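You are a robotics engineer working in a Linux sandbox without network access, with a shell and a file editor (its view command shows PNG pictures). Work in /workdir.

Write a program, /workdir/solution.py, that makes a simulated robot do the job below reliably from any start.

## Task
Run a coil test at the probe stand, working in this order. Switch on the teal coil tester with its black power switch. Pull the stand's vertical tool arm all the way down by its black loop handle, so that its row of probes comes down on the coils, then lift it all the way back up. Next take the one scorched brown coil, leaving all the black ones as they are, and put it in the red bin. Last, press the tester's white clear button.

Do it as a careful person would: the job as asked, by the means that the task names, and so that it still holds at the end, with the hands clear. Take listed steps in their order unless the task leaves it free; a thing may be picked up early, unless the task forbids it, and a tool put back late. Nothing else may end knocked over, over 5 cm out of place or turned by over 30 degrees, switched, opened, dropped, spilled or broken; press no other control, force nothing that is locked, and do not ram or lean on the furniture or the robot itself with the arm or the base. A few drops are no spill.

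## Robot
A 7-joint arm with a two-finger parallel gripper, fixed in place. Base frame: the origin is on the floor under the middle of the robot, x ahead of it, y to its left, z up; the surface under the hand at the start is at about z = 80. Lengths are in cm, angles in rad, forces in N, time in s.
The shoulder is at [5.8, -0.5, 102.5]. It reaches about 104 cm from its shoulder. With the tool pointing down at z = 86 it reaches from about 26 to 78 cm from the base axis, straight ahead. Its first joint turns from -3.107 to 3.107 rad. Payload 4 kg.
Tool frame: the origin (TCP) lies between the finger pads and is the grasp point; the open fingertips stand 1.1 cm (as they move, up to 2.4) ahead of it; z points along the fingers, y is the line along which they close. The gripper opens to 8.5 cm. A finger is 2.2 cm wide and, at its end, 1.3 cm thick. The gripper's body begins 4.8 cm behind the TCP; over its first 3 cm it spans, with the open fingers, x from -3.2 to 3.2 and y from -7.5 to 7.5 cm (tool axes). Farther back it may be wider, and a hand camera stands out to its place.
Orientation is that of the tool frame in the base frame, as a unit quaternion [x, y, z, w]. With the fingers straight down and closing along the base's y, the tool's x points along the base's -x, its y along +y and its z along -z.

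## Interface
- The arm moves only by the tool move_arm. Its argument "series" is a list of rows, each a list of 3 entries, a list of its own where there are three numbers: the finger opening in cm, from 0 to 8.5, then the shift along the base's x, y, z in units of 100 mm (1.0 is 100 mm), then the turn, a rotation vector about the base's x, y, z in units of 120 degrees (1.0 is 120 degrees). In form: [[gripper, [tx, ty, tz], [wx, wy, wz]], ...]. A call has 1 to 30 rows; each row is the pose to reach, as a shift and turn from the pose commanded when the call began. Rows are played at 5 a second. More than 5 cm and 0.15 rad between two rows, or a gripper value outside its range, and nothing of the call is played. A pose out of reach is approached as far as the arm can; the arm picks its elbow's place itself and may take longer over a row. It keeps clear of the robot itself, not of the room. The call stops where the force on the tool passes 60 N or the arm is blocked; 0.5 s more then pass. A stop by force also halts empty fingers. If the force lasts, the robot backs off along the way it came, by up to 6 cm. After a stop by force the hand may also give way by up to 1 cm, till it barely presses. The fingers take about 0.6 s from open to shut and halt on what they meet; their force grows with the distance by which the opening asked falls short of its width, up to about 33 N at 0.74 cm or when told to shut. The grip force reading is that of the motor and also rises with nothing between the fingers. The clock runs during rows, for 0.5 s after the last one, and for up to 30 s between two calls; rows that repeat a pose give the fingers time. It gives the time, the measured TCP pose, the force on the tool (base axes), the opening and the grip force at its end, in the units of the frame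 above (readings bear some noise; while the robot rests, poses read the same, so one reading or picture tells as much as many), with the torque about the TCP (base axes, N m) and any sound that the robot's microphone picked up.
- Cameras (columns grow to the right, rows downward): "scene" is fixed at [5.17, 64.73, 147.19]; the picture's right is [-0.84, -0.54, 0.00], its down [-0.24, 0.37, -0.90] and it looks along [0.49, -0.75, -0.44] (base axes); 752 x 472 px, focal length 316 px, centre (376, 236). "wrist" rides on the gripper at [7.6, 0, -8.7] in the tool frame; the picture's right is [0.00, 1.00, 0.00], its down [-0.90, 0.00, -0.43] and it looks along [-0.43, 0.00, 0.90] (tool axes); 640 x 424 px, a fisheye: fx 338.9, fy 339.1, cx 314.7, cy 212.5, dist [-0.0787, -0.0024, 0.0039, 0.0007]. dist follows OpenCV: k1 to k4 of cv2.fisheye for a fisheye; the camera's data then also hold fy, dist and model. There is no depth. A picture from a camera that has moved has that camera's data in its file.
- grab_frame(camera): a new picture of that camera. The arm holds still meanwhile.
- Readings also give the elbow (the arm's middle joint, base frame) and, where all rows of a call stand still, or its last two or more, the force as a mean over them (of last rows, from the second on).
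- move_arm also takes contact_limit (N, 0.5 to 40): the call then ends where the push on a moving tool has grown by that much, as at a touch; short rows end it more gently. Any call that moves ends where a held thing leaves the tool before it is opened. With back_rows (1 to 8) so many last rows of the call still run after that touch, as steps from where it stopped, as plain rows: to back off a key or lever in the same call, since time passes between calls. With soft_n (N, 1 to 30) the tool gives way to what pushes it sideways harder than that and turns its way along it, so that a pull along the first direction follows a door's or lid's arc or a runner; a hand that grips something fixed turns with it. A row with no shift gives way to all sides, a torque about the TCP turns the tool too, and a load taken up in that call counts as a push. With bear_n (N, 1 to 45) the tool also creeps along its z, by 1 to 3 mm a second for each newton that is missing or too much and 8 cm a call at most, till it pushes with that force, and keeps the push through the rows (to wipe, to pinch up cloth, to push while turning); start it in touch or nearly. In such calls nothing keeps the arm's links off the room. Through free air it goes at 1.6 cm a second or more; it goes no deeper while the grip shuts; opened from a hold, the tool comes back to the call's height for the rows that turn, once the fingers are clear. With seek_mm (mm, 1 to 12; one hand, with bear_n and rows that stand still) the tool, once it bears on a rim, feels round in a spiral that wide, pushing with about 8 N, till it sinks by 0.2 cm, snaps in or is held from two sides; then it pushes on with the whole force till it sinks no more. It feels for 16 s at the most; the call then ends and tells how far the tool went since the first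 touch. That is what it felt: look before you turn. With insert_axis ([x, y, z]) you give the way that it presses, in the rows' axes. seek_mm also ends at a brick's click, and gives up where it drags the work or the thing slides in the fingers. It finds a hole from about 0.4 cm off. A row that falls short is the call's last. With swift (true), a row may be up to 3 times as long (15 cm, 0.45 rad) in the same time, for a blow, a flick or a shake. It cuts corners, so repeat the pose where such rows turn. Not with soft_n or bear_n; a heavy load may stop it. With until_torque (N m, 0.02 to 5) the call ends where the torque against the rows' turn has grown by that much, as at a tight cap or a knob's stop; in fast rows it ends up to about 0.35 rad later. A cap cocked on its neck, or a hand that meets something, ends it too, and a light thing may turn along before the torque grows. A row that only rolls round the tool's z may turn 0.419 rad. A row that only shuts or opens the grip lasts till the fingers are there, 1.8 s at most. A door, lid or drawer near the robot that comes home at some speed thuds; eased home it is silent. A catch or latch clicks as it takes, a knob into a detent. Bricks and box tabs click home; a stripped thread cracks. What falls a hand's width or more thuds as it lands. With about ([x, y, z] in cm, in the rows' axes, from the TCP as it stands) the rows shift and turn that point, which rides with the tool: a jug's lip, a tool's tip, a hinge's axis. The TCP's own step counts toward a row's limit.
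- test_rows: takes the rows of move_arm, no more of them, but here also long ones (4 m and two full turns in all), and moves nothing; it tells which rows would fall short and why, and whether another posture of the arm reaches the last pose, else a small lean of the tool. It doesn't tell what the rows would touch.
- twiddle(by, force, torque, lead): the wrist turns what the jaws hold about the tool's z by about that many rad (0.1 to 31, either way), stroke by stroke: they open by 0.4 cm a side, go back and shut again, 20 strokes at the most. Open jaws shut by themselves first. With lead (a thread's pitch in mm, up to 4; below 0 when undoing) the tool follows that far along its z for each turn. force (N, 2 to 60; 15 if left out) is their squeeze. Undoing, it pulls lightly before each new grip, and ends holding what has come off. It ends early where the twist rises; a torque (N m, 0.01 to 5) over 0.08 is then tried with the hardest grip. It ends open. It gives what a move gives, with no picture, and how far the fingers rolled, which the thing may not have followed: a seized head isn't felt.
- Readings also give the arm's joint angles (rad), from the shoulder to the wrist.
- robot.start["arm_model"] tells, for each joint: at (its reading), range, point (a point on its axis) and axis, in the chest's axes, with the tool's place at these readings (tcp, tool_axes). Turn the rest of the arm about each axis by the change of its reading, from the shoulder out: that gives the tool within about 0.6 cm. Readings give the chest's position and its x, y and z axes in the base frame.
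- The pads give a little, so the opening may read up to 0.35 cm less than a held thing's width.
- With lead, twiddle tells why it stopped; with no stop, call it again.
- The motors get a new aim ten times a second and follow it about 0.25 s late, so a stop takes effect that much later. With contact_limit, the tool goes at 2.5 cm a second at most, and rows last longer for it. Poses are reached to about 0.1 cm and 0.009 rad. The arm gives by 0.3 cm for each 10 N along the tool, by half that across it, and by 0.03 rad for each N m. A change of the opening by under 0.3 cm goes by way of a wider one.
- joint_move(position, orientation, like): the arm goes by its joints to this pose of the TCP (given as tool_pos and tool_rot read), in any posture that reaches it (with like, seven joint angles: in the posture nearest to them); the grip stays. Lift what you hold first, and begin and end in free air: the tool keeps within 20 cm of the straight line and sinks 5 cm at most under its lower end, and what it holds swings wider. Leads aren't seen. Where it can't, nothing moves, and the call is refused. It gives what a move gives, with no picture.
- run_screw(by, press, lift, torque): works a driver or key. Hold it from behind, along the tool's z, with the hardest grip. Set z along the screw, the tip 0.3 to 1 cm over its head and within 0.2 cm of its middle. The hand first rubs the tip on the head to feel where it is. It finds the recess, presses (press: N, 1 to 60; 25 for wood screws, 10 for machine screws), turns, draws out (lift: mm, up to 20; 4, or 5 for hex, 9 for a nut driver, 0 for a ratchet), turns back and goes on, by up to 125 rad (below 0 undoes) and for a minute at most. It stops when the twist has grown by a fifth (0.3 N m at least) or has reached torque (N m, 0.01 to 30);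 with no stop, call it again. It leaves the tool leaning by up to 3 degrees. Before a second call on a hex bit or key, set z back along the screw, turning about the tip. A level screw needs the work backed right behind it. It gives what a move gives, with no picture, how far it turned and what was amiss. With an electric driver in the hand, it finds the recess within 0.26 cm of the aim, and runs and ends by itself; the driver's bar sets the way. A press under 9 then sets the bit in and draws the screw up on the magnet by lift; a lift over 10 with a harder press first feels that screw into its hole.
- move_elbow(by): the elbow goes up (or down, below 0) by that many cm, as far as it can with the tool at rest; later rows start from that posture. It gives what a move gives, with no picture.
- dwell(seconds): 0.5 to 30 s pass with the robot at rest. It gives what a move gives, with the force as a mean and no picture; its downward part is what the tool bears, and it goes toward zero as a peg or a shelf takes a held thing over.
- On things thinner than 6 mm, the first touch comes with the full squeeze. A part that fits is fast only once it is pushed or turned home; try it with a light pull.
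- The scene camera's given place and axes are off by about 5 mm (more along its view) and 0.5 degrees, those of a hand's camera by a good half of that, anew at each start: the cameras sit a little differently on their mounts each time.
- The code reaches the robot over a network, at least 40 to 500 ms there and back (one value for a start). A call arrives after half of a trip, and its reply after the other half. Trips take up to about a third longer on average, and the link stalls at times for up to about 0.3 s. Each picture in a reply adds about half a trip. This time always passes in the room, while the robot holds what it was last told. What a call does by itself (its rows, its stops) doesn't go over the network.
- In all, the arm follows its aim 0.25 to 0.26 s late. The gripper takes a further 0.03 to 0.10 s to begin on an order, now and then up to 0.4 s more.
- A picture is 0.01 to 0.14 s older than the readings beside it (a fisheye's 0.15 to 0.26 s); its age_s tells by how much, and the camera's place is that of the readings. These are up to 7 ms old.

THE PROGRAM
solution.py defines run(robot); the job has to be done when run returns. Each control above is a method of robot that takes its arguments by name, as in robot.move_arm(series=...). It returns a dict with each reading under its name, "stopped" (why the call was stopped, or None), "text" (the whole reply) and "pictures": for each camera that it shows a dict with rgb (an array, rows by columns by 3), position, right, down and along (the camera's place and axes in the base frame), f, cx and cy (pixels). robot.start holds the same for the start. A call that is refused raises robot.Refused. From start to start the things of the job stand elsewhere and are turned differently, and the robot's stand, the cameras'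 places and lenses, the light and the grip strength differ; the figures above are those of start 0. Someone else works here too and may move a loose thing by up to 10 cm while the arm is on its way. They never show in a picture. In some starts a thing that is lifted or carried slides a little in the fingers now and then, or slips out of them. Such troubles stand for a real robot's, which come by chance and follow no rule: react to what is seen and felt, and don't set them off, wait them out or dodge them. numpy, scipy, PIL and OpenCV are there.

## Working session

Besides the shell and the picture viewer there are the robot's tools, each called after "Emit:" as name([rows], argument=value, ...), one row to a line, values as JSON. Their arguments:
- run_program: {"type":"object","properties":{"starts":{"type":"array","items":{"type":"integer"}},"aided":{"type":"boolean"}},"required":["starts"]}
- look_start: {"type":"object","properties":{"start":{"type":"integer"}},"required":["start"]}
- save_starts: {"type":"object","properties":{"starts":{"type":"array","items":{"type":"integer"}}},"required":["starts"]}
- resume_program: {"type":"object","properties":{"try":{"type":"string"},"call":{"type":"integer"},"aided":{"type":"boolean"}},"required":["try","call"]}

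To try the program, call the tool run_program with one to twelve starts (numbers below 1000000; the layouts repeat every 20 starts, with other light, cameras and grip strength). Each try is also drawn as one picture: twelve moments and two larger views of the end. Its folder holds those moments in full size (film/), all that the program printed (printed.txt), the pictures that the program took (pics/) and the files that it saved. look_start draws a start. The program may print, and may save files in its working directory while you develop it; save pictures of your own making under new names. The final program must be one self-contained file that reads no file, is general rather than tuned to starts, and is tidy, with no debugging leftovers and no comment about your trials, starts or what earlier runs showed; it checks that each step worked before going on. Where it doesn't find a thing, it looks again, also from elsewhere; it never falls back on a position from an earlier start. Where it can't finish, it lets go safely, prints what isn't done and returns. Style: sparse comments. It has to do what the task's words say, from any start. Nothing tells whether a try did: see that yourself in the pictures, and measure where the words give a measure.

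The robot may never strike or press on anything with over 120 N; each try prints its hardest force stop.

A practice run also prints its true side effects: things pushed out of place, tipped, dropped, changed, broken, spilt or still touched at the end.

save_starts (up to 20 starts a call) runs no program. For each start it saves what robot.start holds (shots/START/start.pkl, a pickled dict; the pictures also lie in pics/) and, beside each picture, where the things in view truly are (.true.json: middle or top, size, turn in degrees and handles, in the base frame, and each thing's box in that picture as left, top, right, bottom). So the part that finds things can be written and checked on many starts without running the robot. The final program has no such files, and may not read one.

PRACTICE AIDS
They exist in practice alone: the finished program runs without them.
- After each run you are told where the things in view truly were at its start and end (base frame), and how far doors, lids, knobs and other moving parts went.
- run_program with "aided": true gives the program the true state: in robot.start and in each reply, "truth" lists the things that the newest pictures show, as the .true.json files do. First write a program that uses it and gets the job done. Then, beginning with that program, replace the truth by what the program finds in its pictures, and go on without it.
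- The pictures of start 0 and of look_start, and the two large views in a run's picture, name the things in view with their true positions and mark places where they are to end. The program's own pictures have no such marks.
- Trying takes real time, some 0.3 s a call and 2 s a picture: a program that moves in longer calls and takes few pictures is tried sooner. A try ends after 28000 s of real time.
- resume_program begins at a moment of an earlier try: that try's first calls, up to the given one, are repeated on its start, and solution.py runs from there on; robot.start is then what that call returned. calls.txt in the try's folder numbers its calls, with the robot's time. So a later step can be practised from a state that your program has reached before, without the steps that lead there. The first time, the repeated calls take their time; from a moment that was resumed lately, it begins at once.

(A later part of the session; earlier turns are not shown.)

Emit:
run_program(starts=[511,518,514,519,506], aided=true)

```text
start 511: the program ran to its end; ended at 168 s after 99 calls; force stops 0; side effects: none; picture: runs/012_start511/film.png
truly, at the start (base frame, cm): tester power switch middle [66.2, 6.5, 88.1], turned to 0.0 degrees (shut 0.0, open 90.0); vertical tool arm middle [72.8, -27.9, 119.8], slid to 0.0 (shut 0.0, open 11.4); coil part middle [72.8, -34.9, 94.2], turned -90.0 degrees; reject bin middle [36.6, -64.1, 82.5], turned -152.0 degrees; tester clear button middle [66.2, -2.5, 87.1], slid to -0.0 (shut 0.0, open 0.4)
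truly, at the end (base frame, cm): tester power switch middle [66.2, 6.5, 88.1], turned to 90.0 degrees (shut 0.0, open 90.0); vertical tool arm middle [72.8, -27.9, 119.8], slid to 0.0 (shut 0.0, open 11.4); coil part middle [38.1, -65.6, 81.1], turned -133.0 degrees; reject bin middle [36.6, -64.1, 82.5], turned -152.0 degrees; tester clear button middle [66.2, -2.5, 87.1], slid to -0.0 (shut 0.0, open 0.4)
truly, parts that move: tester power switch turns from 0 (shut) to 90 (open) degrees: 0 at the start, 0 to 90 on the way, 90 at the end; vertical tool arm slides from 0 (shut) to 114 (open) mm: 0 at the start, 0 to 114 on the way, 0 at the end; tester clear button slides from 0 (shut) to 4 (open) mm: -0 at the start, -0 to 4 on the way, -0 at the end; infeed speed switch turns from 0 (shut) to 90 (open) degrees: 0 at the start, 0 to 0 on the way, 0 at the end; third test probe slides from 0 (shut) to 6 (open) mm: -0 at the start, -0 to 3.7 on the way, -0 at the end; fourth test probe slides from 0 (shut) to 6 (open) mm: -0 at the start, -0 to 3.9 on the way, -0 at the end; fifth test probe slides from 0 (shut) to 6 (open) mm: -0 at the start, -0 to 3.8 on the way, -0 at the end; infeed stop button slides from 0 (shut) to 4 (open) mm: -0 at the start, -0 to -0 on the way, -0 at the end
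The coil test is done.

start 518: the program ran to its end; ended at 161 s after 84 calls; force stops 0; side effects: none; picture: runs/012_start518/film.png
truly, at the start (base frame, cm): tester power switch middle [62.0, -24.5, 88.1], turned to 0.0 degrees (shut 0.0, open 90.0); vertical tool arm middle [42.4, -53.5, 119.8], slid to 0.0 (shut 0.0, open 11.4); coil part middle [37.4, -58.5, 94.2], turned -135.0 degrees; reject bin middle [2.1, -58.8, 82.5], turned -89.0 degrees; tester clear button middle [55.7, -30.9, 87.1], slid to -0.0 (shut 0.0, open 0.4)
truly, at the end (base frame, cm): tester power switch middle [62.0, -24.5, 88.1], turned to 90.0 degrees (shut 0.0, open 90.0); vertical tool arm middle [42.4, -53.5, 119.8], slid to 0.0 (shut 0.0, open 11.4); coil part middle [3.9, -59.6, 81.1], turned 179.0 degrees; reject bin middle [2.1, -58.8, 82.5], turned -89.0 degrees; coil part middle [14.0, -70.5, 94.1], turned -136.0 degrees; coil part middle [18.4, -66.2, 94.1], turned -135.0 degrees; coil part middle [5.3, -78.9, 94.1], turned -136.0 degrees; coil part middle [24.5, -72.6, 94.1], turned -136.0 degrees; coil part middle [15.8, -81.0, 94.1], turned -137.0 degrees; coil part middle [33.5, -63.2, 94.1], turned -135.0 degrees; coil part middle [6.9, -89.5, 94.1], turned -136.0 degrees; coil part middle [36.6, -66.3, 94.1], turned -135.0 degrees; rework tray middle [20.2, -85.9, 86.0], turned -136.0 degrees; coil part middle [26.2, -83.1, 94.1], turned -136.0 degrees; coil part middle [30.6, -78.8, 94.1], turned -136.0 degrees; coil part middle [21.8, -87.4, 94.1], turned -136.0 degrees
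truly, parts that move: tester power switch turns from 0 (shut) to 90 (open) degrees: 0 at the start, 0 to 90 on the way, 90 at the end; vertical tool arm slides from 0 (shut) to 114 (open) mm: 0 at the start, 0 to 114 on the way, 0 at the end; tester clear button slides from 0 (shut) to 4 (open) mm: -0 at the start, -0 to -0 on the way, -0 at the end; first test probe slides from 0 (shut) to 6 (open) mm: -0 at the start, -0 to -0 on the way, -0 at the end; second test probe slides from 0 (shut) to 6 (open) mm: -0 at the start, -0 to 3 on the way, -0 at the end; third test probe slides from 0 (shut) to 6 (open) mm: -0 at the start, -0 to 3.7 on the way, -0 at the end; fourth test probe slides from 0 (shut) to 6 (open) mm: -0 at the start, -0 to 3.9 on the way, -0 at the end; seventh test probe slides from 0 (shut) to 6 (open) mm: -0 at the start, -0 to -0 on the way, -0 at the end
8 [34.33, 9.92, 126.78] stopped in row 5: the arm was blocked (arm near the robot's body); the commanded pose is now the measured one
Stopped: TEST give-up. Not done: put the scorched coil in the bin; press the clear button; withdraw the hand.
82 [2.7, -59.58, 88.06] stopped in row 15: the force on the tool changed by as much as was asked; the commanded pose now lies on the r

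start 514: the program ran to its end; ended at 146 s after 78 calls; force stops 0; side effects: none; picture: runs/012_start514/film.png
truly, at the start (base frame, cm): tester power switch middle [71.2, 11.5, 88.1], turned to 0.0 degrees (shut 0.0, open 90.0); vertical tool arm middle [77.8, -22.9, 119.8], slid to 0.0 (shut 0.0, open 11.4); coil part middle [77.8, -29.9, 94.2], turned -90.0 degrees; reject bin middle [47.6, 8.8, 82.5], turned -57.0 degrees; tester clear button middle [71.2, 2.5, 87.1], slid to -0.0 (shut 0.0, open 0.4)
truly, at the end (base frame, cm): tester power switch middle [71.2, 11.5, 88.1], turned to 90.0 degrees (shut 0.0, open 90.0); vertical tool arm middle [77.8, -22.9, 119.8], slid to 0.0 (shut 0.0, open 11.4); coil part middle [77.8, -29.9, 94.2], turned -90.0 degrees; reject bin middle [47.6, 8.8, 82.5], turned -57.0 degrees; tester clear button middle [71.2, 2.5, 87.1], slid to -0.0 (shut 0.0, open 0.4); seventh test probe middle [78.4, -28.0, 108.0], slid to -0.0 (shut 0.0, open 0.6); eighth test probe middle [78.4, -29.9, 108.0], slid to -0.0 (shut 0.0, open 0.6); sixth test probe middle [78.4, -23.8, 108.0], slid to -0.0 (shut 0.0, open 0.6); fifth test probe middle [78.4, -21.9, 108.0], slid to -0.0 (shut 0.0, open 0.6); ninth test probe middle [78.4, -34.1, 108.0], slid to -0.0 (shut 0.0, open 0.6); tenth test probe middle [78.4, -36.0, 108.0], slid to -0.0 (shut 0.0, open 0.6); fourth test probe middle [78.4, -17.7, 108.0], slid to -0.0 (shut 0.0, open 0.6); third test probe middle [78.4, -15.8, 108.0], slid to -0.0 (shut 0.0, open 0.6); second test probe middle [78.4, -11.6, 108.0], slid to -0.0 (shut 0.0, open 0.6); first test probe middle [78.4, -9.7, 108.0], slid to -0.0 (shut 0.0, open 0.6); coil part middle [78.4,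 -23.8, 94.1], turned -90.0 degrees
truly, parts that move: tester power switch turns from 0 (shut) to 90 (open) degrees: 0 at the start, 0 to 90 on the way, 90 at the end; vertical tool arm slides from 0 (shut) to 114 (open) mm: 0 at the start, 0 to 114 on the way, 0 at the end; tester clear button slides from 0 (shut) to 4 (open) mm: -0 at the start, -0 to -0 on the way, -0 at the end; infeed speed switch turns from 0 (shut) to 90 (open) degrees: 0 at the start, 0 to 0 on the way, 0 at the end; second test probe slides from 0 (shut) to 6 (open) mm: -0 at the start, -0 to 3 on the way, -0 at the end; third test probe slides from 0 (shut) to 6 (open) mm: -0 at the start, -0 to 3.7 on the way, -0 at the end; fourth test probe slides from 0 (shut) to 6 (open) mm: -0 at the start, -0 to 3.9 on the way, -0 at the end; fifth test probe slides from 0 (shut) to 6 (open) mm: -0 at the start, -0 to 3.8 on the way, -0 at the end
Stopped: the arm did not get to [ 63.7 -32.2 107.5] (None). Not done: put the scorched coil in the bin; press the clear button; withdraw the hand.

start 519: the program ran to its end; ended at 176 s after 100 calls; force stops 0; side effects: none; picture: runs/012_start519/film.png
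truly, at the start (base frame, cm): tester power switch middle [66.2, 11.5, 88.1], turned to 0.0 degrees (shut 0.0, open 90.0); vertical tool arm middle [72.8, -22.9, 119.8], slid to 0.0 (shut 0.0, open 11.4); coil part middle [72.8, -29.9, 94.2], turned -90.0 degrees; reject bin middle [51.4, -60.2, 82.5], turned -27.0 degrees; tester clear button middle [66.2, 2.5, 87.1], slid to -0.0 (shut 0.0, open 0.4)
truly, at the end (base frame, cm): tester power switch middle [66.2, 11.5, 88.1], turned to 90.0 degrees (shut 0.0, open 90.0); vertical tool arm middle [72.8, -22.9, 119.8], slid to -0.0 (shut 0.0, open 11.4); coil part middle [51.5, -60.9, 81.1], turned -139.0 degrees; reject bin middle [51.4, -60.2, 82.5], turned -27.0 degrees; tester clear button middle [66.2, 2.5, 87.1], slid to -0.0 (shut 0.0, open 0.4)
truly, parts that move: tester power switch turns from 0 (shut) to 90 (open) degrees: 0 at the start, 0 to 90 on the way, 90 at the end; vertical tool arm slides from 0 (shut) to 114 (open) mm: 0 at the start, 0 to 114 on the way, -0 at the end; tester clear button slides from 0 (shut) to 4 (open) mm: -0 at the start, -0 to 4 on the way, -0 at the end; first test probe slides from 0 (shut) to 6 (open) mm: -0 at the start, -0 to -0 on the way, -0 at the end; second test probe slides from 0 (shut) to 6 (open) mm: -0 at the start, -0 to 3 on the way, -0 at the end; third test probe slides from 0 (shut) to 6 (open) mm: -0 at the start, -0 to 3.7 on the way, -0 at the end; fourth test probe slides from 0 (shut) to 6 (open) mm: -0 at the start, -0 to 3.9 on the way, -0 at the end; infeed speed switch turns from 0 (shut) to 90 (open) degrees: 0 at the start, 0 to 0 on the way, 0 at the end
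The coil test is done.

start 506: the program ran to its end; ended at 157 s after 80 calls; force stops 0; side effects: none; picture: runs/012_start506/film.png
truly, at the start (base frame, cm): tester power switch middle [51.4, -42.2, 88.1], turned to 0.0 degrees (shut 0.0, open 90.0); vertical tool arm middle [31.8, -71.2, 119.8], slid to 0.0 (shut 0.0, open 11.4); coil part middle [26.8, -76.2, 94.2], turned -135.0 degrees; reject bin middle [25.8, -45.0, 82.5], turned 2.0 degrees; tester clear button middle [45.0, -48.6, 87.1], slid to -0.0 (shut 0.0, open 0.4)
truly, at the end (base frame, cm): tester power switch middle [51.4, -42.2, 88.1], turned to 90.0 degrees (shut 0.0, open 90.0); vertical tool arm middle [31.8, -71.2, 119.8], slid to 0.0 (shut 0.0, open 11.4); coil part middle [27.9, -44.9, 81.1], turned -120.0 degrees; reject bin middle [25.8, -45.0, 82.5], turned 2.0 degrees; tester clear button middle [45.0, -48.6, 87.1], slid to -0.0 (shut 0.0, open 0.4); coil part middle [40.2, -63.6, 94.1], turned -135.0 degrees; coil part middle [35.8, -68.0, 94.1], turned -135.0 degrees; coil part middle [43.3, -66.7, 94.1], turned -135.0 degrees; coil part middle [31.5, -72.2, 94.1], turned -135.0 degrees; coil part middle [39.0, -71.0, 94.1], turned -135.0 degrees; coil part middle [34.6, -75.4, 94.1], turned -136.0 degrees; seventh test probe middle [28.6, -75.2, 108.0], slid to -0.0 (shut 0.0, open 0.6); test tray middle [36.1, -77.1, 86.0], turned -135.0 degrees; coil part middle [30.3, -79.7, 94.1], turned -135.0 degrees; coil part middle [37.7, -78.5, 94.1], turned -135.0 degrees; coil part middle [22.9, -80.8, 94.1], turned -134.0 degrees
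truly, parts that move: tester power switch turns from 0 (shut) to 90 (open) degrees: 0 at the start, 0 to 90 on the way, 90 at the end; vertical tool arm slides from 0 (shut) to 114 (open) mm: 0 at the start, 0 to 114 on the way, 0 at the end; tester clear button slides from 0 (shut) to 4 (open) mm: -0 at the start, -0 to -0 on the way, -0 at the end; first test probe slides from 0 (shut) to 6 (open) mm: -0 at the start, -0 to -0 on the way, -0 at the end; second test probe slides from 0 (shut) to 6 (open) mm: -0 at the start, -0 to 3 on the way, -0 at the end; third test probe slides from 0 (shut) to 6 (open) mm: -0 at the start, -0 to 3.7 on the way, -0 at the end; fourth test probe slides from 0 (shut) to 6 (open) mm: -0 at the start, -0 to 3.9 on the way, -0 at the end; fifth test probe slides from 0 (shut) to 6 (open) mm: -0 at the start, -0 to 3.8 on the way, -0 at the end
Stopped: TEST give-up. Not done: put the scorched coil in the bin; press the clear button; withdraw the hand.
78 [26.61, -45.04, 87.95] stopped in row 15: the force on the tool changed by as much as was asked; the commanded pose now lies on the r
```

```bash
cd /workdir && grep -v "truth\|match_panel\|picture\|read_labels" runs/012_start514/log.txt | sed 's/ F \[[^]]*\]//; s/ w [0-9.]*//; s/, approached as far as the arm can//' | cut -c1-135 | awk 'NR<28 || NR>58 || NR%5==0'; echo; grep -v "truth\|match_panel\|picture" runs/012_start518/log.txt | sed 's/ F \[[^]]*\]//; s/ w [0-9.]*//' | cut -c1-135 | sed -n 3,16p
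```

```text
    find_tester (0.80, Frame([70.6  6.8 86.5], 0.0)) [0.2s]
    find_tester (0.68, Frame([72.4  6.6 86.5], -5.0)) [0.2s]
1 t5.0 20 [32.73, 18.11, 127.08] [  6.   4. 220.] q [0.29, 0.01, -0.3, 1.13, -0.0, 1.88, 0.12] 
2 t9.7 20 [31.03, 21.12, 127.01] [12.  8. 81.] q [0.24, -0.08, -0.41, 1.23, -0.02, 1.74, -2.4] 
3 t11.1 4 [30.85, 21.56, 126.94] [12.  9. 67.] q [0.22, -0.09, -0.43, 1.25, -0.03, 1.72, -2.64] 
    find_tester (0.80, Frame([70.8  7.2 86.5], 0.0)) [0.2s]
5 t14.0 9 [37.66, 0.23, 127.19] [15.  0. 26.] q [-0.09, -0.12, -0.07, 1.27, -0.01, 1.73, -2.67] 
    find_tester (0.81, Frame([71.   6.8 86.5], 0.0)) [0.2s]
7 t16.9 9 [30.92, -21.34, 127.34] [ 13.  -9. -15.] q [-0.39, -0.11, 0.29, 1.25, 0.01, 1.73, -2.72] 
    find_tester (0.79, Frame([70.8  6.4 86.5], 0.0)) [0.2s]
9 t19.7 9 [12.9, -35.68, 127.37] [  5. -14. -54.] q [-0.71, -0.03, 0.69, 1.18, -0.02, 1.73, -2.69] 
10 t20.8 2 [12.91, -35.66, 127.37] [  5. -14. -54.] q [-0.71, -0.03, 0.69, 1.18, -0.02, 1.73, -2.69] 
11 t22.0 3 [12.83, -35.26, 126.84] [  5. -14. -54.] q [-0.7, -0.05, 0.67, 1.22, -0.0, 1.71, -2.71] 
    find_tester (0.59, Frame([  87.  -115.    86.5], 5.0)) [0.2s]
13 t24.8 8 [-9.87, -35.95, 126.93] [ -4. -14. -89.] q [-1.07, 0.06, 1.08, 1.13, -0.14, 1.73, -2.59] 
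    find_tester (0.53, Frame([  81.2 -107.    86.5], -110.0)) [0.2s]
15 t33.0 21 [56.77, 2.69, 99.35] [28.  2. 21.] q [-2.23, -0.53, -1.8, 1.88, -0.98, 0.85, -1.92] 
16 t34.2 3 [59.92, 4.53, 97.94] [30.  3. 26.] q [-2.3, -0.57, -1.91, 1.84, -1.06, 0.8, -1.82] 
17 t35.3 2 [59.92, 4.51, 97.96] [30.  3. 26.] q [-2.3, -0.57, -1.91, 1.84, -1.06, 0.8, -1.82] 
18 t36.5 3 [60.02, 4.15, 98.21] [30.  3. 26.] q [-2.31, -0.57, -1.91, 1.84, -1.06, 0.81, -1.82] 
20 t38.9 6 [68.51, 5.63, 96.58] [ 8.  1. 32.] q [-2.65, -0.92, -2.01, 1.04, -0.88, 1.46, -2.18] 
22 t42.6 13 [69.12, 4.99, 96.64] [ 15.   2. 106.] q [-2.67, -0.78, -2.22, 1.22, -0.74, 1.18, -0.86] 
24 t46.5 14 [68.36, 6.61, 93.46] [ 25.   3. 186.] q [-2.69, -0.65, -2.49, 1.54, -0.68, 0.71, 0.57] 
    fit_tester (Frame([71.25  6.99 86.51], -0.4), [ 0.14  0.07 -0.84  0.25 -0.07 -0.01], 0.13) [0.1s]
26 t48.9 6 [70.57, 11.29, 95.4] [  6.   1. 179.] q [-2.75, -0.91, -2.42, 0.87, -0.58, 1.42, 0.13] 
    knob_turn 0.00 [0.0s]
28 t50.2 1 [70.57, 11.3, 95.42] [  6.   1. 179.] q [-2.75, -0.91, -2.42, 0.87, -0.58, 1.42, 0.13] 
31 t60.2 25 [71.06, 11.27, 90.25] [ 5.  1. 87.] q [-2.67, -1.03, -2.17, 0.91, -0.82, 1.42, -1.37]  heard: click
36 t68.6 11 [64.89, 3.41, 104.13] [25.  3. 31.] q [-2.42, -0.69, -1.82, 1.46, -0.96, 1.18, -1.95] 
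42 t78.0 4 [64.59, -22.64, 119.37] [60. -0. 90.] q [-2.96, -0.42, -1.91, 1.62, -1.47, 1.06, -0.09] 
47 t90.1 5 [70.66, -22.81, 105.98] [60. -0. 90.] q [-3.04, -0.71, -2.01, 1.72, -1.88, 1.09, 0.22] 
52 t98.4 5 [70.71, -22.84, 104.59] [61. -0. 90.] q [-3.05, -0.74, -2.02, 1.75, -1.94, 1.11, 0.27] 
57 t109.7 5 [70.73, -22.85, 114.48] [60. -0. 90.] q [-3.0, -0.61, -1.93, 1.56, -1.66, 1.09, -0.05] 
61 t116.3 5 [70.74, -22.85, 115.97] [60. -0. 90.] q [-3.0, -0.6, -1.92, 1.53, -1.62, 1.09, -0.1] 
62 t117.5 3 [70.74, -22.85, 115.97] [60. -0. 90.] q [-3.0, -0.6, -1.92, 1.53, -1.63, 1.1, -0.09] 
63 t119.8 4 [70.74, -22.85, 115.96] [60. -0. 90.] q [-3.0, -0.6, -1.92, 1.53, -1.63, 1.1, -0.09] 
64 t121.4 5 [63.02, -22.64, 120.25] [60.  0. 90.] q [-2.9, -0.43, -1.78, 1.64, -1.49, 1.14, -0.08] 
65 t125.1 15 [54.8, -20.87, 117.86] [58.  0.  0.] q [-2.66, -0.29, -1.56, 1.85, -1.37, 1.12, -1.54] 
67 t129.0 15 [56.76, -22.76, 120.95] [60. -0. 90.] q [-2.81, -0.27, -1.71, 1.74, -1.36, 1.1, -0.03] 
    find_handle (Frame([ 70.74 -22.77 115.9 ], 0.3), 0.69) [0.3s]
    find_bin (1.08, Frame([47.2   8.8  80.01], 30.0)) [0.5s]
69 t133.9 16 [63.78, -23.21, 107.49] [50. -0. -0.] q [-2.98, -0.61, -1.86, 1.71, -1.53, 1.15, -1.55] 
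71 t135.4 5 [63.76, -27.62, 107.38] [50. -0. -0.] q [-3.06, -0.87, -1.58, 1.63, -1.74, 1.5, -1.57]  out of reach: row 2 (row 2: joint 1
72 t136.5 2 [63.76, -27.62, 107.38] [50. -0. -0.] q [-3.06, -0.87, -1.58, 1.63, -1.74, 1.5, -1.56] 
73 t137.3 4 [63.76, -27.62, 107.38] [50. -0. -0.] q [-3.06, -0.87, -1.58, 1.63, -1.74, 1.5, -1.56]  out of reach: row 1 (row 1: joint 1
74 t138.4 2 [63.76, -27.62, 107.38] [50. -0. -0.] q [-3.06, -0.87, -1.58, 1.63, -1.74, 1.5, -1.56] 
75 t139.2 4 [63.76, -27.62, 107.38] [50. -0. -0.] q [-3.06, -0.87, -1.58, 1.63, -1.74, 1.5, -1.56]  out of reach: row 1 (row 1: joint 1
76 t140.3 2 [63.76, -27.62, 107.38] [50. -0. -0.] q [-3.06, -0.87, -1.58, 1.63, -1.74, 1.5, -1.56] 
Stopped: the arm did not get to [ 63.7 -32.2 107.5] (None). Not done: put the scorched coil in the bin; press the clear button; withdra
77 t141.8 4 [63.76, -27.62, 107.38] [50. -0. -0.] q [-3.06, -0.87, -1.58, 1.63, -1.74, 1.5, -1.56] 
78 t145.7 8 [57.93, -27.49, 112.59] [50. -0. -0.] q [-3.04, -0.74, -1.48, 1.66, -1.61, 1.59, -1.55] 

1 t5.0 20 [37.61, -0.17, 126.93] [  6.   0. 217.] q [1.62, 0.17, 1.99, 1.18, -0.2, 1.92, 0.94] 
2 t9.6 20 [37.68, -0.02, 127.02] [13. -0. 74.] q [1.5, 0.38, 2.28, 1.27, -0.47, 1.92, -1.26] 
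3 t11.9 9 [37.66, -0.01, 127.03] [15. -0. 24.] q [1.5, 0.42, 2.36, 1.3, -0.52, 1.91, -2.08] 
    find_tester (0.81, Frame([ 58.6 -27.8  86.5], -45.0)) [0.2s]
5 t14.6 9 [30.89, -21.72, 126.79] [ 12.  -9. -17.] q [1.15, 0.23, 2.34, 1.28, -0.31, 1.78, -2.34] 
    find_tester (0.83, Frame([ 58.8 -27.6  86.5], -45.0)) [0.2s]
7 t17.4 9 [37.53, 0.13, 126.87] [15. -0. 24.] q [1.5, 0.42, 2.36, 1.31, -0.52, 1.91, -2.08] 
8 t20.6 9 [34.33, 9.92, 126.78] [14.  4. 43.] q [2.46, 0.26, 2.55, 1.33, -0.23, 1.78, -2.37] STOP stopped in row 5: the arm was blocked
9 t21.6 2 [34.41, 9.79, 126.77] [14.  4. 43.] q [2.46, 0.26, 2.55, 1.33, -0.23, 1.78, -2.37]  stops so far: 1
10 t23.4 6 [30.92, 21.7, 126.92] [12.  9. 66.] q [2.62, 0.23, 2.33, 1.28, -0.26, 1.77, -2.37]  stops so far: 1
    find_tester (0.52, Frame([-19.   33.6  86.5], -180.0)) [0.2s]
12 t26.1 9 [37.47, 0.05, 126.92] [15. -0. 25.] q [2.38, 0.18, 2.66, 1.3, -0.16, 1.74, -2.48]  stops so far: 1
13 t28.5 9 [30.82, -21.51, 127.04] [ 12.  -9. -17.] q [1.71, 0.13, 2.68, 1.26, -0.15, 1.74, -2.52]  stops so far: 1
14 t30.8 9 [12.7, -35.3, 126.87] [  5. -14. -55.] q [1.09, 0.04, 2.64, 1.21, -0.11, 1.72, -2.57]  stops so far: 1
```

```bash
cd /workdir && wc -l dev/main.py && sed -n 1,330p dev/main.py
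```

```text
941 dev/main.py
"""Coil test: tester on, probe arm down and up, scorched coil into the red bin, clear button.

Lengths are in cm and angles in degrees. Frames of things have x pointing away from
the operator, y to the left and z up.
"""
from contextlib import suppress
from itertools import chain, product

import cv2
import numpy as np
from scipy.optimize import least_squares, minimize
from scipy.spatial.transform import Rotation as Rot

BENCH_Z = 80.0
UP = np.array([0.0, 0.0, 1.0])
DOWNWARD = np.diag([-1.0, 1.0, -1.0])
TIP = 2.4  # shut fingertips ahead of the TCP

# The tester, measured from the point of its top panel midway between the two controls.
PANEL_HEIGHT = 6.5
KNOB = np.array([0.0, 4.5, 3.3])
BUTTON = np.array([0.0, -4.5, 1.1])
DISPLAY = np.array([5.3, 0.0, 2.9])
LABELS = np.array([(-3.0, 4.5, 1.2, 5.0), (-2.6, -4.5, 1.2, 4.4), (0.0, 1.7, 1.15, 1.4), (2.8, 4.5, 1.15, 1.4)])

# The probe stand: where to begin looking for it beside the tester, and its handle.
STAND_FROM_TESTER = np.array([0.0, -30.0, -PANEL_HEIGHT])
HANDLE_HEIGHT = 36.0
HANDLE_RADIUS, HANDLE_HALF_WIDTH, HANDLE_BEND = 0.8, 5.5, 1.3
STROKE = 11.4

# Trays and stand, measured from the bench under the handle; boxes are pairs of corners.
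TRAY_FRONT, TRAY_HEIGHT = -5.0, 12.0
STAND_BOXES = [((TRAY_FRONT, -52, 0), (25, 15.5, TRAY_HEIGHT)), ((7.5, -52, 0), (25, 14, 17.6)),
               ((-0.8, -6.3, 35.2), (10, 6.3, 36.8)), ((5.5, -16, 26.5), (25, 16, 90))]
TESTER_BOXES = [((-7, -9, -7), (10, 9, 3.3)), ((5, -9, 0), (10, 9, 5.5))]
BIN_RIM, BIN_FOOT, BIN_HEIGHT = (7.0, 5.0), (6.6, 4.6), 5.0
BIN_BOXES = [((x, -5, 0), (x, 5, 5)) for x in (-7, 7)] + [((-7, y, 0), (7, y, 5)) for y in (-5, 5)]

# The hand as spheres in the tool frame: x, y, z, radius.
HAND = np.array([(0, side * y, z, r) for y, z, r in ((1.8, 0.9, 0.9), (2.8, -2, 1.5), (4.6, -6.5, 2.2)) for side in (1, -1)]
                + [(7.8, 0, -10, 2.8), (0, 0, -8, 3.8), (0, 0, -13, 4.4), (0, 0, -19, 5), (0, 0, -25, 5), (0, 0, -31, 6.5)])


class NotDone(Exception):
    """A step could not be finished."""


class Slipped(Exception):
    """What the fingers held has left them."""


# ---------------------------------------------------------------- geometry

def unit(v):
    return v / (np.linalg.norm(v, axis=-1, keepdims=True) + 1e-12)


def wrap(angle):
    return (angle + 180) % 360 - 180


def bearing(v):
    return float(np.degrees(np.arctan2(v[1], v[0])))


def heading(angle):
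    return np.array([np.cos(np.radians(angle)), np.sin(np.radians(angle)), 0.0])


def rot_z(angle):
    return Rot.from_euler("z", angle, degrees=True).as_matrix()


def grid(half_x, half_y, step):
    xs, ys = (step * np.arange(-round(h / step), round(h / step) + 1) for h in (half_x, half_y))
    return np.stack(np.meshgrid(xs, ys, [0.0], indexing="ij"), -1)[:, :, 0]


def attitude(lean, towards, spin):
    """Tool attitude: spun about the vertical from fingers-down, then leant towards a bearing."""
    return np.append(lean * heading(towards)[:2], spin)


def tool_axes(att):
    return Rot.from_rotvec([att[1], -att[0], 0], degrees=True).as_matrix() @ rot_z(att[2]) @ DOWNWARD


def attitude_of(axes, near_spin):
    att = attitude(np.degrees(np.arccos(np.clip(-axes[2, 2], -1, 1))), bearing(axes[:, 2]), 0.0)
    x = tool_axes(att).T @ axes[:, 0]
    att[2] = near_spin + wrap(-bearing(x) - near_spin)
    return att


class Frame:
    def __init__(self, origin, yaw):
        self.origin, self.yaw, self.axes = np.array(origin, float), float(yaw), rot_z(yaw)

    def out(self, local):
        return self.origin + np.asarray(local, float) @ self.axes.T

    def into(self, point):
        return (np.asarray(point, float) - self.origin) @ self.axes


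class View:
    """A picture with its camera; mount is a shift and turn of the camera in its own axes."""

    def __init__(self, picture, mount=np.zeros(6)):
        self.rgb = np.asarray(picture["rgb"])[..., :3].astype(np.float32)
        self.focal = np.array([picture["f"], picture.get("fy", picture["f"])], float)
        self.centre = np.array([picture["cx"], picture["cy"]], float)
        self.dist = picture["dist"] if picture.get("model") == "fisheye" else None
        self.given_position = np.array(picture["position"], float)
        self.given_axes = np.array([picture[k] for k in ("right", "down", "along")], float)
        self.set_mount(mount)

    def set_mount(self, mount):
        self.position = self.given_position + mount[:3] @ self.given_axes
        self.axes = Rot.from_rotvec(mount[3:], degrees=True).as_matrix() @ self.given_axes

    def bend(self, angle):
        return 1 + sum(k * angle ** (2 * i + 2) for i, k in enumerate(self.dist))

    def project(self, points):
        q = (np.asarray(points, float) - self.position) @ self.axes.T
        r = np.hypot(q[..., 0], q[..., 1]) + 1e-9
        angle = np.minimum(np.arctan2(r, q[..., 2]), 1.5)
        reach = np.tan(angle) if self.dist is None else angle * self.bend(angle)
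        return self.centre + self.focal * q[..., :2] * (reach / r)[..., None]

    def rays(self, pixels):
        xy = (np.asarray(pixels, float) - self.centre) / self.focal
        r = np.linalg.norm(xy, axis=-1) + 1e-9
        angle = np.arctan(r)
        if self.dist is not None:
            for _ in range(12):
                angle = r / self.bend(angle)
        return np.concatenate([xy * (np.sin(angle) / r)[..., None], np.cos(angle)[..., None]], -1) @ self.axes

    def on_level(self, pixels, z):
        d = self.rays(pixels)
        return self.position + d * ((z - self.position[2]) / np.minimum(d[..., 2], -1e-3))[..., None]

    def sample(self, points, image=None):
        """The picture (or a map made from it) at a two-dimensional array of points."""
        uv = self.project(points).astype(np.float32)
        return cv2.remap(self.rgb if image is None else image, uv[..., 0], uv[..., 1], cv2.INTER_LINEAR)

    def shade(self, blur=0.7):
        return cv2.GaussianBlur(np.log(self.rgb.mean(-1) + 10), (0, 0), blur)

    def hues(self):
        """Log ratios of red to green and of green to blue, and red itself."""
        red, green, blue = np.moveaxis(cv2.GaussianBlur(self.rgb, (0, 0), 0.8) + 3, -1, 0)
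        return np.log(red / green), np.log(green / blue), red


# ---------------------------------------------------------------- seeing the tester

def panel_pattern(points):
    x, y = points[..., 0], points[..., 1]
    shade = np.zeros(x.shape, np.float32)
    for cx, cy, sx, sy in LABELS:
        shade[(abs(x - cx) < sx / 2) & (abs(y - cy) < sy / 2)] = 0.7
    shade[np.hypot(x - BUTTON[0], y - BUTTON[1]) < 1.4] = 1.0
    shade[np.hypot(x - KNOB[0], y - KNOB[1]) < 1.6] = -0.8
    return shade


def match_panel(view, places, yaws, span, step):
    """Best correlation with the tester's top panel within span of the places: (score, frame)."""
    planes = np.concatenate([grid(9 + span, 9 + span, step) + p for p in places])
    shade = cv2.GaussianBlur(view.sample(planes, view.shade()), (0, 0), 0.7) - 4
    patch = grid(9, 9, step)
    half = len(patch) // 2
    best = (0.0, None)
    for yaw in yaws:
        local = patch @ rot_z(yaw)
        inside = ((abs(local[..., 0]) < 4.4) & (abs(local[..., 1]) < 8.0)).astype(np.float32)
        pattern = cv2.GaussianBlur(panel_pattern(local), (0, 0), 1.0)
        pattern = (pattern - pattern[inside > 0].mean()) * inside
        fit, total, squares = (cv2.matchTemplate(a, b, cv2.TM_CCORR)
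                               for a, b in ((shade, pattern), (shade, inside), (shade ** 2, inside)))
        spread = np.maximum(squares - total ** 2 / inside.sum(), 0.005 * inside.sum())
        score = fit / np.sqrt(spread) / np.linalg.norm(pattern)
        i, j = np.unravel_index(score.argmax(), score.shape)
        if score[i, j] > best[0]:
            best = (float(score[i, j]), Frame(planes[i + half, j + half], yaw))
    return best


def find_tester(view):
    plane = grid(115, 115, 1.0) + (BENCH_Z + PANEL_HEIGHT) * UP
    red, green, blue = np.moveaxis(view.sample(plane) + 4, -1, 0)
    teal = np.clip(np.log(np.minimum(green, blue) / red), 0, 0.6) * (blue < 1.35 * green) * (green > 25)
    share = cv2.blur(teal, (11, 11))
    places = []
    for _ in range(5):
        i, j = np.unravel_index(share.argmax(), share.shape)
        places.append(plane[i, j])
        cv2.circle(share, (int(j), int(i)), 14, 0, -1)
    return match_panel(view, places, range(-180, 180, 5), 14, 0.4)


def read_labels(view, frame):
    """Pixels of the middles of those labels that are wholly in sight, by label number."""
    plane = grid(6.5, 10, 0.05)
    red = cv2.GaussianBlur(view.sample(frame.out(plane))[..., 0], (0, 0), 1.0)
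    found = {}
    for n, (cx, cy, sx, sy) in enumerate(LABELS):
        edge = np.maximum(abs(plane[..., 0] - cx) - sx / 2, abs(plane[..., 1] - cy) - sy / 2)
        paper, paint = np.percentile(red[edge < 0], 80), np.median(red[(edge > 0.2) & (edge < 0.5)])
        count, ids = cv2.connectedComponents(((red > 0.6 * paint + 0.4 * paper) & (edge < 0.7)).astype(np.uint8))
        own = [k for k in range(1, count) if (edge[ids == k] < 0.1).mean() > 0.5]
        spots = plane[np.isin(ids, own)][:, :2].astype(np.float32)
        if paper < 1.3 * paint or len(spots) < 50:
            continue
        m = cv2.moments(cv2.convexHull(spots))
        if abs(np.ptp(spots, axis=0) - (sx, sy)).max() < 0.35 and m["m00"] > 0.8 * sx * sy:
            found[n] = view.project(frame.out([m["m10"] / m["m00"], m["m01"] / m["m00"], 0]))
    return found


def fit_tester(sightings, frame):
    """Tester frame and hand camera mount from labels in several views, and the misfit in pixels."""
    def misfit(x):
        guess = Frame(frame.origin + x[6:9], frame.yaw + x[9])
        errors = []
        for view, labels in sightings:
            view.set_mount(x[:6])
            errors += [view.project(guess.out([*LABELS[n, :2], 0])) - pixel for n, pixel in labels.items()]
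        return np.concatenate([np.ravel(errors) / 0.3, x[:3] / 0.25, x[3:6] / 0.4, x[6:] / 10])

    fit = least_squares(misfit, np.zeros(10), loss="soft_l1")
    error = 0.3 * np.median(abs(misfit(fit.x)[:-10]))
    return Frame(frame.origin + fit.x[6:9], frame.yaw + fit.x[9]), fit.x[:6], error


def knob_turn(view, tester):
    """How far the power switch's white pointer stands clockwise from off, or None."""
    turns = np.arange(-20, 112, 2.0)
    along = np.array([heading(-t) for t in turns])[:, None]
    line = KNOB + along * np.linspace(0.7, 1.4, 8)[:, None]
    side = 0.33 * np.cross(UP, along)
    shade = view.shade()
    mark, left, right = (view.sample(tester.out(line + s * side), shade).mean(1) for s in (0, 1, -1))
    contrast = mark - np.maximum(left, right)
    return float(turns[contrast.argmax()]) if contrast.max() > 0.2 else None


def display_face(view, tester):
    face = grid(1.5, 6.3, 0.1)[..., ::-1] + DISPLAY
    return view.sample(tester.out(face))[..., 1]


def display_lit(face):
    return np.percentile(face, 92) > 110 and np.percentile(face, 25) < 70


def display_changed(before, after):
    first, second = (cv2.GaussianBlur(f / (np.percentile(f, 95) + 1), (0, 0), 1.0) for f in (before, after))
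    return display_lit(after) and cv2.blur(abs(first - second), (9, 13)).max() > 0.12


# ---------------------------------------------------------------- seeing the handle

def handle_outline(view, frame):
    """The loop handle's outline in a view: points in the tube's middle and the ways out from them."""
    straight = HANDLE_HALF_WIDTH - HANDLE_BEND
    half = [(0, y, 0) for y in np.arange(0.2, straight, 0.4)]
    half += [(HANDLE_BEND * (1 - np.cos(a)), straight + HANDLE_BEND * np.sin(a), 0) for a in np.linspace(0, np.pi / 2, 6)]
    half += [(x, HANDLE_HALF_WIDTH, 0) for x in np.arange(HANDLE_BEND + 0.4, 6.5, 0.4)]
    local = np.vstack([half, np.array(half) * [1, -1, 1]])
    offsets = frame.out(local) - view.position
    sight = unit(offsets)
    first = unit(np.cross(sight, UP))
    turns = np.linspace(0, 2 * np.pi, 24, endpoint=False)[:, None, None]
    outward = np.cos(turns) * first + np.sin(turns) * np.cross(sight, first)
    rim = unit(offsets + HANDLE_RADIUS * outward)
    gaps = np.linalg.norm(np.cross(rim[:, :, None], offsets), axis=-1).min(-1)
    turn, point = np.nonzero((gaps > 0.985 * HANDLE_RADIUS) & (local[:, 0] < 4.5))
    keep = np.argsort(point, kind="stable")[np.linspace(0, len(point) - 1, 70).astype(int)]
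    return local[point[keep]], outward[turn[keep], point[keep]]


def not_black(view, blur):
    """A map that is low on black things, and high on light and on teal ones."""
    red, green, _ = np.moveaxis(cv2.GaussianBlur(view.rgb, (0, 0), blur) + 10, -1, 0)
    teal = np.log(green / red)
    return np.log(np.maximum(red, green)) + 2 * np.clip(teal - np.median(teal[green > 25]), 0, 0.3)


def find_handle(views, guess, span):
    """The handle's frame within span (x, y, z) of a guess, and its worst contrast in the views."""
    def contrast(origins, yaw):
        scores = []
        for view, image, (points, outward) in zip(views, images, outlines):
            line = origins[:, None] + points @ rot_z(yaw).T
            inside, outside = (view.sample(line + (HANDLE_RADIUS + d) * outward, image) for d in (-margin, margin))
            scores.append(np.tanh((outside - inside) / 0.5).mean(1))
        return np.array(scores)

    offsets = np.stack(np.meshgrid(*(np.arange(-s, s + 0.1, 0.5) for s in span)), -1).reshape(-1, 3)
    origins = guess.out(offsets)
    margin, images, outlines = 0.45, [not_black(v, 1.5) for v in views], [handle_outline(v, guess) for v in views]
    scores = np.concatenate([contrast(origins[k:k + 8000], guess.yaw).sum(0) for k in range(0, len(origins), 8000)])
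    x = np.append(origins[scores.argmax()], guess.yaw)
    for margin, blur in ((0.35, 2.0), (0.2, 1.2)):
        images, outlines = [not_black(v, blur) for v in views], [handle_outline(v, Frame(x[:3], x[3])) for v in views]
        simplex = x + np.vstack([np.zeros(4), np.diag([0.4, 0.3, 0.3, 1.5])])
        x = minimize(lambda p: 0.01 * (p[3] - guess.yaw) ** 2 - contrast(p[None, :3], p[3]).sum(), x,
                     method="Nelder-Mead", options={"initial_simplex": simplex, "xatol": 0.01, "fatol": 1e-4}).x
    return Frame(x[:3], x[3]), float(contrast(x[None, :3], x[3]).min())


# ---------------------------------------------------------------- seeing the coil and the bin

class Blob:
    """A brown patch: the ray through its middle, its size as angles and the way it would lie."""

    def __init__(self, view, pixels):
        self.view = view
        hull = cv2.convexHull(pixels.astype(np.float32))
        m = cv2.moments(hull)
        self.pixel = np.array([m["m10"], m["m01"]]) / m["m00"]
        self.ray = view.rays(self.pixel)
        rays = view.rays(pixels)
        directions = np.linalg.svd(rays - rays.mean(0), full_matrices=False)[2]
```

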